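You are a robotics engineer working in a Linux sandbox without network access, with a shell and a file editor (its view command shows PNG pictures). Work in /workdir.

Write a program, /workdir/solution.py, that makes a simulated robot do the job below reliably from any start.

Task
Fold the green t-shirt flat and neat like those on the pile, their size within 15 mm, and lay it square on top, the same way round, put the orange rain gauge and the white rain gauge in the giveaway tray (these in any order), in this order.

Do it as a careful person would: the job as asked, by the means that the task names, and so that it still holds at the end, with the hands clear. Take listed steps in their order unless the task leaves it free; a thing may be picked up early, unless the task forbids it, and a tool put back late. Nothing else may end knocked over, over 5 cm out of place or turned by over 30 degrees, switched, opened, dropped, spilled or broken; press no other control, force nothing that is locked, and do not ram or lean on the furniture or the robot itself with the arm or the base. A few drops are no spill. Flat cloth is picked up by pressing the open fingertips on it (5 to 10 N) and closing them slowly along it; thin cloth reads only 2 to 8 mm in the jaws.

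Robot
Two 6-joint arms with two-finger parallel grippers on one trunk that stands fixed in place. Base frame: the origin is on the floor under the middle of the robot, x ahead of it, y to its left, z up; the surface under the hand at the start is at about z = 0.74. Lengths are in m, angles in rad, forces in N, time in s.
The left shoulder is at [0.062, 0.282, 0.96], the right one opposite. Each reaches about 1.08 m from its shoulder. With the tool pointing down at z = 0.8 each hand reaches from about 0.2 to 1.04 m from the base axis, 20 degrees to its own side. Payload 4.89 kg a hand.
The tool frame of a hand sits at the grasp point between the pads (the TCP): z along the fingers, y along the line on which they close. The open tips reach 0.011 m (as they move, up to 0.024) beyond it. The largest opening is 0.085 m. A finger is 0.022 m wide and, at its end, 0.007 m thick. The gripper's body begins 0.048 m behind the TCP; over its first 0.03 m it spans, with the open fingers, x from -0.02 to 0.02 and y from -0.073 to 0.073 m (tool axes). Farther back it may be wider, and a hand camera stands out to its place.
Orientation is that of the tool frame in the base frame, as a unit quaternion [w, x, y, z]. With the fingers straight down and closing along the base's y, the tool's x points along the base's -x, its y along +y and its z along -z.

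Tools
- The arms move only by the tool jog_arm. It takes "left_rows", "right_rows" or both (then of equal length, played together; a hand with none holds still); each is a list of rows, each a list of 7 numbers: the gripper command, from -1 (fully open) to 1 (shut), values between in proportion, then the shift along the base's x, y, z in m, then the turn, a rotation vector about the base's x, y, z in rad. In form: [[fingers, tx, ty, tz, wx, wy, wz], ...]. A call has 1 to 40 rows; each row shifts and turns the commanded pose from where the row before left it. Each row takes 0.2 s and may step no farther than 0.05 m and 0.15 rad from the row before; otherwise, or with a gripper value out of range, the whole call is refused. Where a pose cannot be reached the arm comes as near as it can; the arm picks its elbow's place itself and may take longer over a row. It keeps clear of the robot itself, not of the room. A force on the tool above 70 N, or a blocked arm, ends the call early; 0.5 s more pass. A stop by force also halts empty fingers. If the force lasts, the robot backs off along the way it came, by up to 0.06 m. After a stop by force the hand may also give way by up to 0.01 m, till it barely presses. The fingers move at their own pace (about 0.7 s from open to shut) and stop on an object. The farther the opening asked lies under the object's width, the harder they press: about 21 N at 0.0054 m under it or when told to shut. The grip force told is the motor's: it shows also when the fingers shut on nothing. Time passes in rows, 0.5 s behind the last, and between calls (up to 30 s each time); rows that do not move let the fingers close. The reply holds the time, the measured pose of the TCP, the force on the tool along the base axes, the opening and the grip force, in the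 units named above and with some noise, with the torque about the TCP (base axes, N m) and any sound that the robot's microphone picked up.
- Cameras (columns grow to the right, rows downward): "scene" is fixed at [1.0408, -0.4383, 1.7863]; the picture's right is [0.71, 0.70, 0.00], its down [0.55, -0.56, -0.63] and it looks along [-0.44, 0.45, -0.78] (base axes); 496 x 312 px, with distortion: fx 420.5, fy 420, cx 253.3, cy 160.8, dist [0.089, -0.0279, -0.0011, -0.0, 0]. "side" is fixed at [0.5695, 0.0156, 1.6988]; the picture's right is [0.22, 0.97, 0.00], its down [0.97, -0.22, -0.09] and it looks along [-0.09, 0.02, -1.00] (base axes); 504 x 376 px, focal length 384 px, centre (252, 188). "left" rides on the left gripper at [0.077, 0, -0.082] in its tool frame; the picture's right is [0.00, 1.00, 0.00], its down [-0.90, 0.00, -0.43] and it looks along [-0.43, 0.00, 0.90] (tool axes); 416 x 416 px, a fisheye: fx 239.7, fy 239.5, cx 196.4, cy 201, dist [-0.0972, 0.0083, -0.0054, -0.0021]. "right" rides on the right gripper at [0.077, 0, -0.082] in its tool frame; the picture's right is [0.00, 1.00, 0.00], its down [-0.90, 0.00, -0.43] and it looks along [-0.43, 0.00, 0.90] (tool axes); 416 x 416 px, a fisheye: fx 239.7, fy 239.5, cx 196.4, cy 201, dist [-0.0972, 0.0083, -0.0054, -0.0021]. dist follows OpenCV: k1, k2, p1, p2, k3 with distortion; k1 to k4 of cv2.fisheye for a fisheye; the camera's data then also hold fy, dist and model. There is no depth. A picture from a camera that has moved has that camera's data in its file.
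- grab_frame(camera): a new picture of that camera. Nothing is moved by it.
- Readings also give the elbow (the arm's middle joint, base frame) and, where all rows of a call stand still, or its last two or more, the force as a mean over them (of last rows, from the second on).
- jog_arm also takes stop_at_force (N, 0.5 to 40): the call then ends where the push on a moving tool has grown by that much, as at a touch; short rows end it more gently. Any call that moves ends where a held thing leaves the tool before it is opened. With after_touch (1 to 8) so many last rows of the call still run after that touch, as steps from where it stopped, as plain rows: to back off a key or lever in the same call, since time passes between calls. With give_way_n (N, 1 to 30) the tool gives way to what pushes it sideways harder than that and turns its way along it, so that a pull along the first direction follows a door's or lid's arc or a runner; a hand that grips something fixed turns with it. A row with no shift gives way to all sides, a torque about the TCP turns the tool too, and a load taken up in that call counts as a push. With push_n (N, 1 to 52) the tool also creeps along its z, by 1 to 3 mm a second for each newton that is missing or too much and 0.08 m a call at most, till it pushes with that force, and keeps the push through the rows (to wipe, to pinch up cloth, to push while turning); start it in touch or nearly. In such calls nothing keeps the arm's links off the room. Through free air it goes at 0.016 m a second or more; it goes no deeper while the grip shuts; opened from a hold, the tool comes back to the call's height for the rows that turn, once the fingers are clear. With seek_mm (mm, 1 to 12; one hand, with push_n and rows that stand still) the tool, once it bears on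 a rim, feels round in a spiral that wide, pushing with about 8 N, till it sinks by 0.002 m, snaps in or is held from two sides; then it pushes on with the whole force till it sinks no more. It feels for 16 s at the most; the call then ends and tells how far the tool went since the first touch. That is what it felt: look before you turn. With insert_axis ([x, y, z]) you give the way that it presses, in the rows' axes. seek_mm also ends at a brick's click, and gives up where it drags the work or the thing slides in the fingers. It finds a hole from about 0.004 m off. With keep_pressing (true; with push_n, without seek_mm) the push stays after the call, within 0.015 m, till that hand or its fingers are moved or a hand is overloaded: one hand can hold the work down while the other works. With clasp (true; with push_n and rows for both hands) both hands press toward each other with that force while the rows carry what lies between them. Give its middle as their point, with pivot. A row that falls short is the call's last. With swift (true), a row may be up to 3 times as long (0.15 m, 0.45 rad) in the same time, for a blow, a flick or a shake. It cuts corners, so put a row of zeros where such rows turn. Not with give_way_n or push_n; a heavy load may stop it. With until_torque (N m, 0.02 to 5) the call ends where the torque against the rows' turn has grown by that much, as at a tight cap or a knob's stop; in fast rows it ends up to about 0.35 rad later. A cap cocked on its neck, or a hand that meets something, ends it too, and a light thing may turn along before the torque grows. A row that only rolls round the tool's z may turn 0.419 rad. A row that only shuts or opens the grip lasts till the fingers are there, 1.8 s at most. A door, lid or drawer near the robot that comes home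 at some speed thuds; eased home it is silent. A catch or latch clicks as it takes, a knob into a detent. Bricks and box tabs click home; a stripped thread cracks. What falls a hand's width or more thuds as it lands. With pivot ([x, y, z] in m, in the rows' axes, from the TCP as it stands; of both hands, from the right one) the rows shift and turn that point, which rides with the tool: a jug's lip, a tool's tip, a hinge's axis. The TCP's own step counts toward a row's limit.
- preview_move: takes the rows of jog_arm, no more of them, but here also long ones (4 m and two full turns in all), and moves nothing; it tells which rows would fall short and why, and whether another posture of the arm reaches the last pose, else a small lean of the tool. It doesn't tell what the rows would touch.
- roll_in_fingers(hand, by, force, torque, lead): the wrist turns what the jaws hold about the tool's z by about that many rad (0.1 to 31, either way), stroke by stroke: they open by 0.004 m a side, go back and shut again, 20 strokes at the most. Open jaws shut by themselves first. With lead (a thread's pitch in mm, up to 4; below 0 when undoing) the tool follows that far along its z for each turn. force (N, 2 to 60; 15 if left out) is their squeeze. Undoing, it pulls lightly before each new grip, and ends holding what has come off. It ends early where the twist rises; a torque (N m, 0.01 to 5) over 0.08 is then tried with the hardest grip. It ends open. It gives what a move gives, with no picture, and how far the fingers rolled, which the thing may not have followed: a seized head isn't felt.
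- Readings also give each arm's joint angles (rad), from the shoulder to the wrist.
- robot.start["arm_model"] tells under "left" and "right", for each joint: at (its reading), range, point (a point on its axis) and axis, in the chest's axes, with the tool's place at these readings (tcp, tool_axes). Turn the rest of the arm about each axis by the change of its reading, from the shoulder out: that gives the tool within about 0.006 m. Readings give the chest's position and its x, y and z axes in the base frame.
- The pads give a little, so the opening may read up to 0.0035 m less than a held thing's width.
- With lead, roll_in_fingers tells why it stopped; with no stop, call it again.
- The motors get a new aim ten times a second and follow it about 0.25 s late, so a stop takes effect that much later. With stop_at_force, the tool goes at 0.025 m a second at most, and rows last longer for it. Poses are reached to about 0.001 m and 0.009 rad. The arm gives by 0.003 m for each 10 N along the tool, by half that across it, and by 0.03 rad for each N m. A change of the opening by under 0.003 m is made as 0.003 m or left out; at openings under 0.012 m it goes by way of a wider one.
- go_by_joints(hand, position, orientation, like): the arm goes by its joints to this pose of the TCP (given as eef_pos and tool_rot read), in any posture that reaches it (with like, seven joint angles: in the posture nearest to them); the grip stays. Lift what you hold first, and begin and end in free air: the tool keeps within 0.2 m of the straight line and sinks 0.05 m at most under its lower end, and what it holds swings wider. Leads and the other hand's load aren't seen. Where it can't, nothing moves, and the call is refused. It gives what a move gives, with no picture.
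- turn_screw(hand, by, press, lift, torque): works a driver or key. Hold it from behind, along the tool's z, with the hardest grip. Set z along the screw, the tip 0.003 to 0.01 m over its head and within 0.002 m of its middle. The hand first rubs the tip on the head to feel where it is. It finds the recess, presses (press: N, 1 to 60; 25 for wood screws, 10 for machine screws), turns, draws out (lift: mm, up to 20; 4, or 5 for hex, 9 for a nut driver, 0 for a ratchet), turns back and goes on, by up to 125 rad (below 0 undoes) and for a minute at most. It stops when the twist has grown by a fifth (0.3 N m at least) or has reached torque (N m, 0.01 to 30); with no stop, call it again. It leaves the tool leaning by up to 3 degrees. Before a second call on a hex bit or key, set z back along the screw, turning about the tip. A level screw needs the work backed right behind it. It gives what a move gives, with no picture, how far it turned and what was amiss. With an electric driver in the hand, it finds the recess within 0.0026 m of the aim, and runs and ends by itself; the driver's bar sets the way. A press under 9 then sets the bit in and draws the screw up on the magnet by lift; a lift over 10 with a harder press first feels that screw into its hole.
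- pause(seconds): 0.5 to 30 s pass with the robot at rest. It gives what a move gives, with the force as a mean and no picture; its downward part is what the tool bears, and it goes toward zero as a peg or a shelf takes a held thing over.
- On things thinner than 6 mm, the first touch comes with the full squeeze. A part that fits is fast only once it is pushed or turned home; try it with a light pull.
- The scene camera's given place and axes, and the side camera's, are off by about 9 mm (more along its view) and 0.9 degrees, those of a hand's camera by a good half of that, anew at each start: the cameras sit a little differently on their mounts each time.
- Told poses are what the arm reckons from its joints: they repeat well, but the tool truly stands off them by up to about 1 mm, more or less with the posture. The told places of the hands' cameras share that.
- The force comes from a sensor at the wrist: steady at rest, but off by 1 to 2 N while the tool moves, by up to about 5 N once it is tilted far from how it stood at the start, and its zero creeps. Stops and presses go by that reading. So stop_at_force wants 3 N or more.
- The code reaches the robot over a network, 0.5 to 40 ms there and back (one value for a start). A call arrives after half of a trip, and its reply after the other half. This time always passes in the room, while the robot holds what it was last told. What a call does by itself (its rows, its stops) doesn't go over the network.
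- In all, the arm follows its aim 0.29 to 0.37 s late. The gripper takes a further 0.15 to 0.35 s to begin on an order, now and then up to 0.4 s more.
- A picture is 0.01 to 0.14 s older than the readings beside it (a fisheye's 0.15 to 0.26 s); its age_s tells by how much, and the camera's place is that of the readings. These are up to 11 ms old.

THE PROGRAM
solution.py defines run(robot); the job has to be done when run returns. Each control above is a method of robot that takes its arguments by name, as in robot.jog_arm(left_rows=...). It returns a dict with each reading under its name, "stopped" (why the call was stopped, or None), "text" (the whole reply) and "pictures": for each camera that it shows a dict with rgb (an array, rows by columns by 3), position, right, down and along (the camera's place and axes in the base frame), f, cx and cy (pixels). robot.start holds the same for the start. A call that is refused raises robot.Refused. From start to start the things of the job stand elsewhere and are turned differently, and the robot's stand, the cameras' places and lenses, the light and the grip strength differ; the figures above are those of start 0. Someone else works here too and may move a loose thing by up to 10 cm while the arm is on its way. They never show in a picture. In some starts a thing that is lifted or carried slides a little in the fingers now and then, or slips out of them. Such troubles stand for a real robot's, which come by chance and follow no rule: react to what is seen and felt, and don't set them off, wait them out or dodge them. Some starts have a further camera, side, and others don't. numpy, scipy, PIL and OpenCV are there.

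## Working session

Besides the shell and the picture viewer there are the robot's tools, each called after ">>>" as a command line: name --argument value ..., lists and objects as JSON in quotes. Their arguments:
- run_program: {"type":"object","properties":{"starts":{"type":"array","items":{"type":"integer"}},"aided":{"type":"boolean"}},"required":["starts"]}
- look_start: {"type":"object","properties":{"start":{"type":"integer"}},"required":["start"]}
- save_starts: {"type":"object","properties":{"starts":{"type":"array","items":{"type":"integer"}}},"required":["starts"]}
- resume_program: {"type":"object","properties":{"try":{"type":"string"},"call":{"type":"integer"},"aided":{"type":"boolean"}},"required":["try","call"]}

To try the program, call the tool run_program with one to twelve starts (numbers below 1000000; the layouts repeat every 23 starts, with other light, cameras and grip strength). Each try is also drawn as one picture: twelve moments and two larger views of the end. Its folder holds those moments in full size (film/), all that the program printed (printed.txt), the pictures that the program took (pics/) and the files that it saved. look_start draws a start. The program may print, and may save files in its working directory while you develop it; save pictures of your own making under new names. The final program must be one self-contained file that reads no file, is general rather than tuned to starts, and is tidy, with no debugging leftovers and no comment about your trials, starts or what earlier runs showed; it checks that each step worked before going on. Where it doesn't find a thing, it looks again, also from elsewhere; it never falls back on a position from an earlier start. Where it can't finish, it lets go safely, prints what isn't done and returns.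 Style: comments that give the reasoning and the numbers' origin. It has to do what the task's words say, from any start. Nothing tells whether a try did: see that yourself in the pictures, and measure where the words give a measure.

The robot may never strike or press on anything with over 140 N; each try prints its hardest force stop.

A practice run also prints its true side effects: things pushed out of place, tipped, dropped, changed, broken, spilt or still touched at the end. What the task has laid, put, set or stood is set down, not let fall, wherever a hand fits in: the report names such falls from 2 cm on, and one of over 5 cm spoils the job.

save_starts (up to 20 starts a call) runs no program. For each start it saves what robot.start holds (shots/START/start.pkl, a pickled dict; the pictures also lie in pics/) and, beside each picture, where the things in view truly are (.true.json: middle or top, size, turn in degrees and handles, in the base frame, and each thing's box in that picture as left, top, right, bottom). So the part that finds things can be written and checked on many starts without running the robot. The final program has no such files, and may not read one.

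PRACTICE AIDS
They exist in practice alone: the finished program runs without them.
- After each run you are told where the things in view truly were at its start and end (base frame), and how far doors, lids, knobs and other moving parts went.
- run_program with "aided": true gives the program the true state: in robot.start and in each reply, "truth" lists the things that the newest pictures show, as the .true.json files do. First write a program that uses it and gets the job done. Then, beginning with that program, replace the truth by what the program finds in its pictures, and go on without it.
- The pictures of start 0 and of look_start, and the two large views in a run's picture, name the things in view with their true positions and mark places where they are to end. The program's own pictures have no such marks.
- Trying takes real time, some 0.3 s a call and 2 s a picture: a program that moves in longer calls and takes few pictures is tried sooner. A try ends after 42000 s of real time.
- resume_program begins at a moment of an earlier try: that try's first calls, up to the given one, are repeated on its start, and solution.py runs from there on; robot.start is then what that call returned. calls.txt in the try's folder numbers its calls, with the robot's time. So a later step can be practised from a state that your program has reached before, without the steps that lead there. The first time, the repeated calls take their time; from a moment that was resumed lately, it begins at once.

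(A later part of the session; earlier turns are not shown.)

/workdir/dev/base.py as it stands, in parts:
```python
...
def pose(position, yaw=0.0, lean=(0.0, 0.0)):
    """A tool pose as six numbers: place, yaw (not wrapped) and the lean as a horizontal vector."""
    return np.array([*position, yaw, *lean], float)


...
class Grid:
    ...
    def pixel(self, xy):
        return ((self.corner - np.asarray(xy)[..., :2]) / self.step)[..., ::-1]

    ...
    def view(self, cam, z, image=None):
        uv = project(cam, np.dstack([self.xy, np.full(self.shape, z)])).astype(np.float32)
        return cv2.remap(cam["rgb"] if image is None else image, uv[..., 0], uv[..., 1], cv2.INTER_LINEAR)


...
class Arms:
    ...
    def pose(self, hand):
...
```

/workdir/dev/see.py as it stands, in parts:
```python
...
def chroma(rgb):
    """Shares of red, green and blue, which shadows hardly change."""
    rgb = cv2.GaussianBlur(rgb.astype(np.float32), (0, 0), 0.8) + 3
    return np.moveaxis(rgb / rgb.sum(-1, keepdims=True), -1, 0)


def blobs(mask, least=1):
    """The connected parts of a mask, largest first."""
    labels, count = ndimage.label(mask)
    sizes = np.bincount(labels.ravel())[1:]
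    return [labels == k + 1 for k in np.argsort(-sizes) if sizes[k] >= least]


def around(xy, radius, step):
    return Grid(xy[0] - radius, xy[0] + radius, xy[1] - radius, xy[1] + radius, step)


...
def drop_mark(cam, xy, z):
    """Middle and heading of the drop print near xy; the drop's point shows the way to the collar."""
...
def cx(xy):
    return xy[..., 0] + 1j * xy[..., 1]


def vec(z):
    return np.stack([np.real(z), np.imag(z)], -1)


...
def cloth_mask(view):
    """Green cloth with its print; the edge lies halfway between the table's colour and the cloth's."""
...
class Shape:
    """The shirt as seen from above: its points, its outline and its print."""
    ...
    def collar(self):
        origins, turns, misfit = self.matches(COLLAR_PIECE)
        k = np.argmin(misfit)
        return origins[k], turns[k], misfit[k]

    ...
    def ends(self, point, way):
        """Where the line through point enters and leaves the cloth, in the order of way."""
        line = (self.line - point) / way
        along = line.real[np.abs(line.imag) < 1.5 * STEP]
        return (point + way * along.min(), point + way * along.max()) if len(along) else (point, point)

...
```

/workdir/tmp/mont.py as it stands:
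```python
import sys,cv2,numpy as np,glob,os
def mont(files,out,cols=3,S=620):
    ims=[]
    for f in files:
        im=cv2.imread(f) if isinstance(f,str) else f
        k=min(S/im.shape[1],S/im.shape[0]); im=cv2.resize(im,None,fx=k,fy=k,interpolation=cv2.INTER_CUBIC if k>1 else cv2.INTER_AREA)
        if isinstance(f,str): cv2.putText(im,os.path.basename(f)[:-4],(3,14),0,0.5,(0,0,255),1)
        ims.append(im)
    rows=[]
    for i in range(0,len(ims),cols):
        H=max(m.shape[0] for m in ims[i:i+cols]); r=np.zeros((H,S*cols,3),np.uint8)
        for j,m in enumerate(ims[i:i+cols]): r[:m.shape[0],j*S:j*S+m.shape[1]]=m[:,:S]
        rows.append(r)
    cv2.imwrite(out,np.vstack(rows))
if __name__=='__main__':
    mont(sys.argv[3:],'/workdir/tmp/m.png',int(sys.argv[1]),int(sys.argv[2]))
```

View /workdir/tmp/m.png

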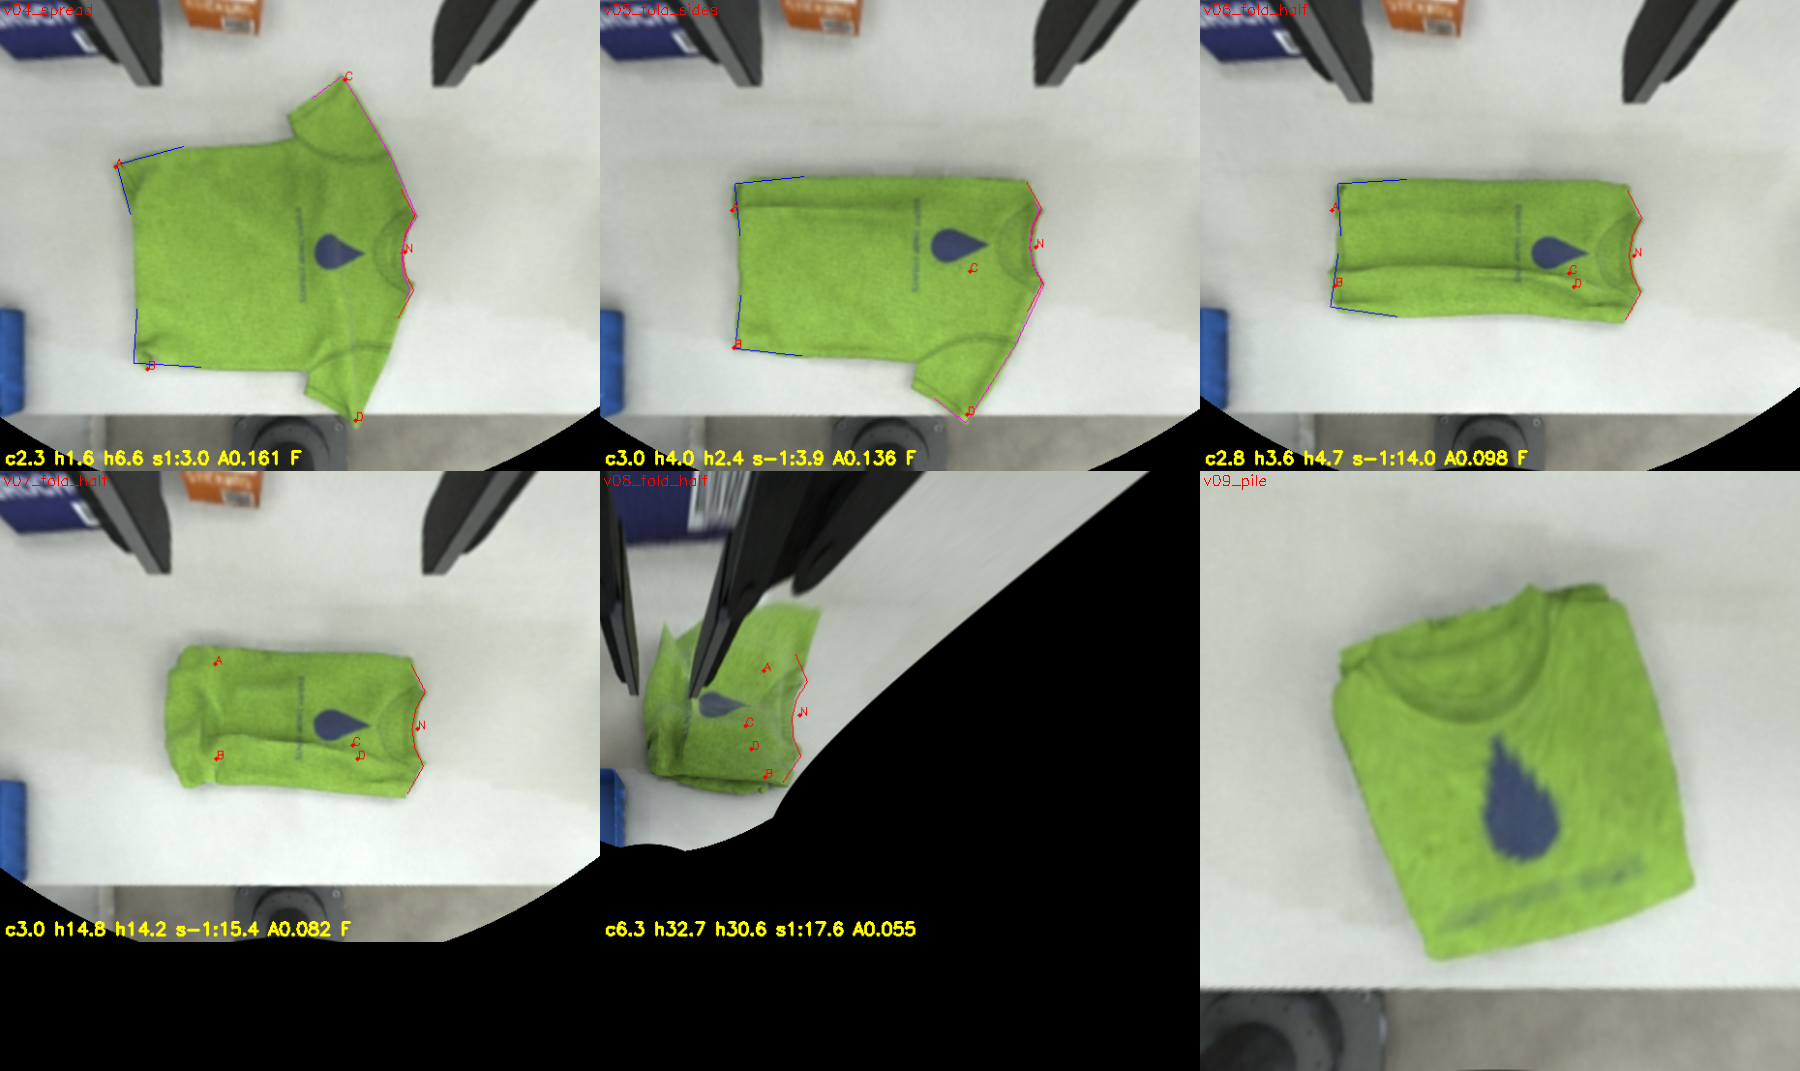

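```bash
cd /workdir && python tmp/mont.py 4 480 $(for s in 0 26 4 17 21; do ls runs/016_start$s/v0[345]*.png; done | head -12); grep -h "^SHIRT spread" runs/016_start*/log.txt | cut -c1-230
```

```text
SHIRT spread open 0.21 own [[0.625, -0.099, 0.746], [0.659, -0.058, 0.742], [0.687, -0.122, 0.741], [0.709, 0.057, 0.747]] neck [0.73, -0.057, 0.742] top 0.82 {}
SHIRT spread open 0.86 own [[0.735, 0.307, 0.742], [0.499, 0.236, 0.742], [0.395, -0.051, 0.749], [0.93, -0.024, 0.746]] neck [0.666, -0.141, 0.742] top 0.772 {}
SHIRT spread open 0.2 own [[0.468, -0.396, 0.746], [0.486, -0.345, 0.742], [0.534, -0.394, 0.741], [0.49, -0.22, 0.747]] neck [0.551, -0.318, 0.742] top 0.82 {}
SHIRT spread open 0.2 own [[0.582, -0.296, 0.746], [0.606, -0.248, 0.742], [0.647, -0.304, 0.741], [0.63, -0.125, 0.747]] neck [0.675, -0.231, 0.742] top 0.82 {}
SHIRT spread open 0.2 own [[0.592, -0.243, 0.746], [0.606, -0.191, 0.742], [0.658, -0.236, 0.741], [0.601, -0.066, 0.747]] neck [0.669, -0.159, 0.742] top 0.82 {}
SHIRT spread open 0.83 own [[0.757, 0.211, 0.742], [0.499, 0.151, 0.745], [0.396, -0.159, 0.749], [0.919, -0.158, 0.743]] neck [0.64, -0.18, 0.745] top 0.768 {}
SHIRT spread open 0.2 own [[0.565, -0.298, 0.746], [0.576, -0.246, 0.742], [0.63, -0.29, 0.741], [0.567, -0.121, 0.747]] neck [0.638, -0.212, 0.742] top 0.82 {}
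SHIRT spread open 0.2 own [[0.587, -0.245, 0.746], [0.619, -0.202, 0.742], [0.65, -0.264, 0.741], [0.663, -0.085, 0.747]] neck [0.689, -0.197, 0.742] top 0.82 {}
SHIRT spread open 0.88 own [[0.741, 0.271, 0.751], [0.428, 0.221, 0.744], [0.349, -0.101, 0.751], [0.876, -0.085, 0.744]] neck [0.609, -0.178, 0.742] top 0.774 {}ls: cannot access 'runs/016_start21/v0[345]*.png': No such file or directory
```

View /workdir/tmp/m.png

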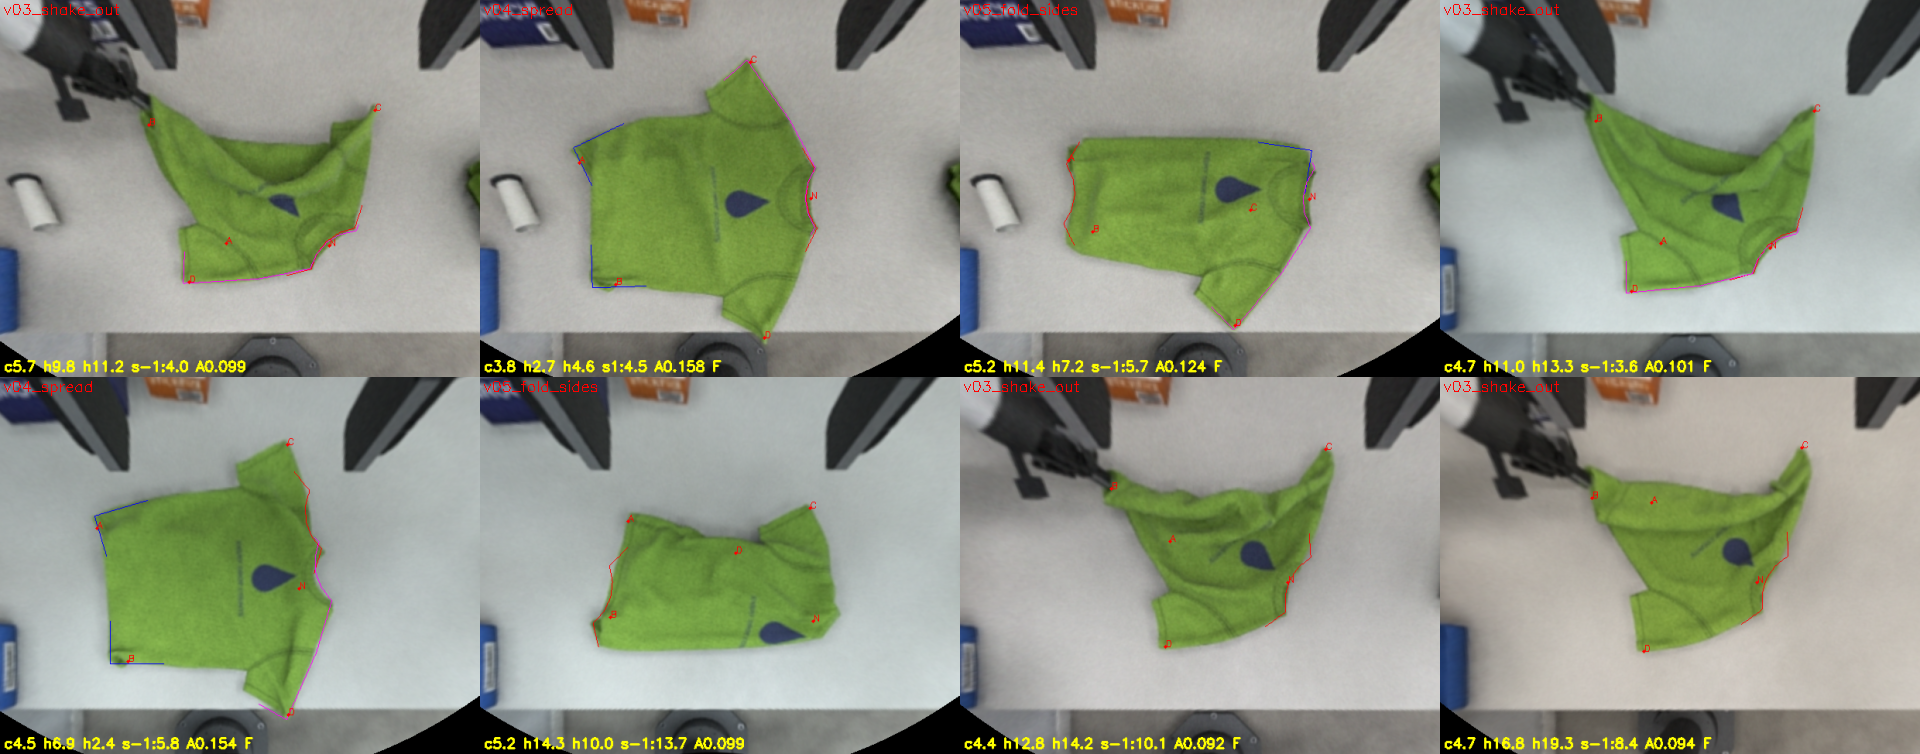

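```bash
cd /workdir && cp dev/cloth.py dev/cloth_planA.py
cat > tmp/t7.py <<'E'
import sys,glob,pickle; sys.path.insert(0,'/workdir/dev')
from see import *
for f in sorted(glob.glob('/workdir/runs/01[46]_*/c*.pkl')):
    d=pickle.load(open(f,'rb')); cam,t=d[:2]
    if not t or t['lies_open']<0.5: continue
    g=around(t['centre'],0.42,0.0015); v=g.view(cam,0.744); b=blobs(cloth_mask(v),4000)
    s=Shape(g,v,b[0])
    if s.drop is None: print(f,'no drop'); continue
    m,a,n=drop_mark(cam,vec(s.drop),0.744); m,a=cx(m),cx(a)
    o,r,mis=s.collar(); neck=complex(*t['neck'][:2])
    print(f[14:],t['lies_open'],'n',n,'neck',np.round((neck-m)/a,3),'collar',np.round((o-m)/a,3),np.round(np.angle(r/a),3),round(mis,4),'hem',[np.round(((s.ends(m+1j*a*k,a)[0]-m)/a).real,3) for k in(-.09,0,.09)],'w',np.round([((e-m)/a).imag for e in s.ends(m-0.112*a,1j*a)],3))
E
python tmp/t7.py
```

```text
014_start21/c03_diag.pkl 0.6 n 2618 neck (0.132+0.002j) collar (0.142+0.001j) -0.027 0.0038 hem [np.float64(-0.254), np.float64(-0.178), np.float64(-0.087)] w [-0.165  0.064]
014_start21/c05_rough.pkl 0.78 n 2686 neck (0.131-0.003j) collar (0.141-0.001j) -0.03 0.0035 hem [np.float64(-0.284), np.float64(-0.27), np.float64(-0.222)] w [-0.163  0.18 ]
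014_start26/c03_diag.pkl 0.59 n 2663 neck (0.13+0.002j) collar (0.142+0.003j) -0.027 0.0039 hem [np.float64(-0.254), np.float64(-0.166), np.float64(-0.087)] w [-0.161  0.062]
/workdir/runs/014_start26/c05_rough.pkl no drop
014_start26/c07_rough.pkl 0.88 n 2620 neck (0.124-0.002j) collar (0.137-0.003j) -0.051 0.0028 hem [np.float64(-0.348), np.float64(-0.348), np.float64(-0.342)] w [-0.17   0.161]
014_start26/c09_tuck1.pkl 0.75 n 2627 neck (0.125+0.001j) collar (0.137+0.004j) 0.026 0.0032 hem [np.float64(-0.346), np.float64(-0.348), np.float64(-0.352)] w [-0.108  0.165]
014_start26/c10_tuck2.pkl 0.56 n 2903 neck (0.122-0.009j) collar (0.136-0.009j) -0.071 0.0031 hem [np.float64(-0.357), np.float64(-0.35), np.float64(-0.348)] w [-0.107  0.108]
014_start32/c03_diag.pkl 0.6 n 2448 neck (0.133+0.007j) collar (0.144+0.01j) 0.021 0.0043 hem [np.float64(-0.277), np.float64(-0.206), np.float64(-0.097)] w [-0.154  0.077]
014_start32/c05_rough.pkl 0.86 n 2432 neck (0.131+0.004j) collar (0.142+0.003j) -0.008 0.0034 hem [np.float64(-0.307), np.float64(-0.312), np.float64(-0.302)] w [-0.164  0.167]
014_start32/c07_tuck1.pkl 0.77 n 2765 neck (0.134-0.004j) collar (0.145-0.003j) -0.064 0.0029 hem [np.float64(-0.346), np.float64(-0.34), np.float64(-0.335)] w [-0.167  0.125]
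014_start32/c08_tuck2.pkl 0.56 n 2793 neck (0.133-0.007j) collar (0.144-0.003j) -0.075 0.0036 hem [np.float64(-0.112), np.float64(-0.348), np.float64(-0.336)] w [-0.087  0.129]
014_start44/c03_diag.pkl 0.54 n 2680 neck (0.133-0.004j) collar (0.144-0.002j) -0.059 0.0038 hem [np.float64(-0.203), np.float64(-0.136), np.float64(-0.064)] w [-0.191  0.03 ]
014_start44/c05_rough.pkl 0.61 n 2591 neck (0.125-0.006j) collar (-0.226+0.048j) 2.955 0.0028 hem [np.float64(-0.219), np.float64(-0.23), np.float64(-0.214)] w [-0.126  0.181]
014_start44/c07_rough.pkl 0.61 n 2588 neck (0.125-0.005j) collar (-0.225+0.049j) 2.951 0.0028 hem [np.float64(-0.219), np.float64(-0.23), np.float64(-0.213)] w [-0.127  0.18 ]
014_start55/c03_diag.pkl 0.56 n 1953 neck (0.127-0.013j) collar (0.075-0.124j) -0.773 0.0056 hem [np.float64(-0.174), np.float64(-0.305), np.float64(-0.121)] w [-0.163  0.091]
014_start55/c05_rough.pkl 0.89 n 2628 neck (0.131-0j) collar (0.141-0j) -0.067 0.0038 hem [np.float64(-0.324), np.float64(-0.316), np.float64(-0.304)] w [-0.161  0.175]
014_start55/c07_tuck1.pkl 0.78 n 2478 neck (0.134+0.002j) collar (0.144+0.001j) -0.042 0.0035 hem [np.float64(-0.34), np.float64(-0.341), np.float64(-0.338)] w [-0.16   0.123]
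014_start55/c08_tuck2.pkl 0.58 n 2089 neck (0.136+0.007j) collar (0.146+0.011j) 0.049 0.004 hem [np.float64(-0.332), np.float64(-0.337), np.float64(-0.344)] w [-0.101  0.119]
014_start9/c03_diag.pkl 0.52 n 2527 neck (0.124-0.001j) collar (0.136+0j) -0.045 0.0044 hem [np.float64(-0.2), np.float64(-0.136), np.float64(-0.067)] w [-0.187  0.033]
014_start9/c05_rough.pkl 0.52 n 2586 neck (0.125-0.001j) collar (0.136-0j) -0.048 0.004 hem [np.float64(-0.222), np.float64(-0.14), np.float64(-0.07)] w [-0.178  0.035]
014_start9/c07_rough.pkl 0.52 n 2512 neck (0.125-0.001j) collar (0.136+0.001j) -0.026 0.0046 hem [np.float64(-0.224), np.float64(-0.139), np.float64(-0.069)] w [-0.178  0.036]
/workdir/runs/016_start0/c03_shake_out.pkl no drop
016_start0/c04_spread.pkl 0.86 n 2597 neck (0.132-0.003j) collar (0.141-0.004j) -0.06 0.0038 hem [np.float64(-0.303), np.float64(-0.296), np.float64(-0.294)] w [-0.162  0.18 ]
016_start0/c05_fold_sides.pkl 0.68 n 2484 neck (0.149-0.024j) collar (-0.325+0.003j) 3.065 0.0052 hem [np.float64(-0.325), np.float64(-0.308), np.float64(-0.313)] w [-0.156  0.104]
016_start17/c03_shake_out.pkl 0.52 n 2088 neck (0.067-0.023j) collar (0.095-0.002j) 0.207 0.0047 hem [np.float64(-0.286), np.float64(-0.223), np.float64(-0.064)] w [-0.196  0.064]
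016_start26/c03_shake_out.pkl 0.56 n 1978 neck (0.116-0.021j) collar (0.127-0.019j) -0.172 0.0046 hem [np.float64(-0.211), np.float64(-0.326), np.float64(-0.051)] w [-0.197  0.064]
016_start26/c04_spread.pkl 0.83 n 2637 neck (0.057-0.026j) collar (0.099+0.105j) 0.117 0.0046 hem [np.float64(-0.318), np.float64(-0.315), np.float64(-0.316)] w [-0.166  0.176]
/workdir/runs/016_start26/c05_fold_sides.pkl no drop
016_start4/c03_shake_out.pkl 0.5 n 2338 neck (0.081-0.001j) collar (0.098+0.01j) 0.248 0.0044 hem [np.float64(-0.306), np.float64(-0.2), np.float64(-0.093)] w [-0.147  0.077]
016_start9/c03_shake_out.pkl 0.54 n 1746 neck (0.121-0.009j) collar (0.13-0.008j) -0.11 0.0061 hem [np.float64(-0.205), np.float64(-0.327), np.float64(-0.073)] w [-0.176  0.07 ]
016_start9/c04_spread.pkl 0.88 n 2308 neck (0.11+0.016j) collar (0.124+0.018j) 0.127 0.0022 hem [np.float64(-0.299), np.float64(-0.314), np.float64(-0.351)] w [-0.201  0.156]
016_start9/c05_fold_sides.pkl 0.74 n 2642 neck (0.127-0.008j) collar (0.137-0.007j) -0.031 0.0032 hem [np.float64(-0.341), np.float64(-0.333), np.float64(-0.338)] w [-0.172  0.111]
016_start9/c06_fold_half.pkl 0.54 n 2494 neck (0.124-0.007j) collar (0.137-0.004j) -0.018 0.0027 hem [np.float64(-0.334), np.float64(-0.338), np.float64(-0.337)] w [-0.095  0.112]
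```

```bash
cd /workdir && cat > tmp/t7.py <<'E'
import sys,glob,pickle; sys.path[:0]=['/workdir/dev','/workdir/tmp']
from see import *
from mont import mont
V=[]
def lettering(grid,view,m,a):
    blue=chroma(view)[2]
    across=np.linspace(-0.07,0.07,57)
    turns=a*np.exp(1j*np.arange(-0.3,0.3,0.005))
    downs=np.arange(0.04,0.1,0.001)
    P=m+turns[:,None,None]*(-downs[None,:,None]+1j*across)
    px=grid.pixel(vec(P))
    S=np.mean(np.sort(ndimage.map_coordinates(blue,[px[...,1],px[...,0]],order=1),-1)[...,:45],-1)
    S=S[:,8:-8]-np.maximum(S[:,:-16],S[:,16:])
    i,j=np.unravel_index(np.argmax(S),S.shape)
    return turns[i],downs[j+8],S[i,j]
for f in sorted(glob.glob('/workdir/runs/01[46]_*/c*.pkl')):
    d=pickle.load(open(f,'rb')); cam,t=d[:2]
    if not t or t['lies_open']<0.7: continue
    g=around(t['centre'],0.36,0.0015); v=g.view(cam,0.744); b=blobs(cloth_mask(v),4000)
    s=Shape(g,v,b[0])
    if s.drop is None: continue
    m,a,n=drop_mark(cam,vec(s.drop),0.744); m,a=cx(m),cx(a)
    w,dn,sc=lettering(g,v,m,a)
    L=s.line; bend=np.angle((np.roll(L,-9)-L)/(L-np.roll(L,9))); A=[]
    for side in(1,-1):
        ok=np.abs((L-m)/w-(-0.06+0.167j*side))<0.035
        if ok.any(): k=np.flatnonzero(ok)[np.argmin(bend[ok])]; A.append((L[k],bend[k]))
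    print(f[14:],'ang %.3f d %.3f sc %.3f'%(np.angle(w/a),dn,sc),[(np.round((p-m)/w,3).item(),round(float(b),1)) for p,b in A],'collar',np.round((s.collar()[0]-m)/w,3),np.round(np.angle(s.collar()[1]/w),3))
    v=v.copy(); px=lambda z:tuple(int(round(k)) for k in g.pixel(vec(z)))
    cv2.line(v,px(m+w*(-0.101+0.18j)),px(m+w*(-0.101-0.18j)),(255,0,0),1)
    for p,b in A: cv2.circle(v,px(p),3,(255,0,0),1)
    V.append(v)
mont(V,'/workdir/tmp/m.png',5,390)
E
python tmp/t7.py
```

```text
014_start21/c05_rough.pkl ang -0.045 d 0.057 sc 0.036 [((-0.056+0.182j), -1.5), ((-0.054-0.179j), -1.1)] collar (0.141+0.006j) 0.015
014_start26/c07_rough.pkl ang -0.070 d 0.057 sc 0.035 [((-0.084+0.152j), -0.1), ((-0.053-0.181j), -1.3)] collar (0.137+0.007j) 0.019
014_start26/c09_tuck1.pkl ang 0.050 d 0.057 sc 0.034 [((-0.064+0.173j), -1.6)] collar (0.137-0.003j) -0.024
014_start32/c05_rough.pkl ang -0.065 d 0.048 sc 0.031 [((-0.06+0.173j), -1.6), ((-0.037-0.184j), -1.1)] collar (0.141+0.012j) 0.057
014_start32/c07_tuck1.pkl ang -0.075 d 0.059 sc 0.035 [((-0.05-0.182j), -1.3)] collar (0.145+0.008j) 0.011
014_start55/c05_rough.pkl ang -0.010 d 0.053 sc 0.031 [((-0.049+0.182j), -1.4), ((-0.053-0.178j), -1.1)] collar (0.141+0.001j) -0.057
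014_start55/c07_tuck1.pkl ang -0.030 d 0.058 sc 0.033 [((-0.055-0.174j), -1.3)] collar (0.144+0.005j) -0.012
016_start0/c04_spread.pkl ang -0.035 d 0.053 sc 0.033 [((-0.051+0.184j), -1.3), ((-0.051-0.179j), -1.3)] collar (0.141+0.001j) -0.025
016_start26/c04_spread.pkl ang -0.065 d 0.056 sc 0.035 [((-0.056+0.177j), -1.3), ((-0.047-0.181j), -1.4)] collar (0.092+0.111j) 0.182
016_start9/c04_spread.pkl ang 0.205 d 0.050 sc 0.035 [((-0.05+0.183j), -1.3), ((-0.052-0.183j), -1.4)] collar (0.125-0.008j) -0.078
016_start9/c05_fold_sides.pkl ang -0.085 d 0.058 sc 0.032 [((-0.051-0.186j), -1.5)] collar (0.137+0.005j) 0.054
```

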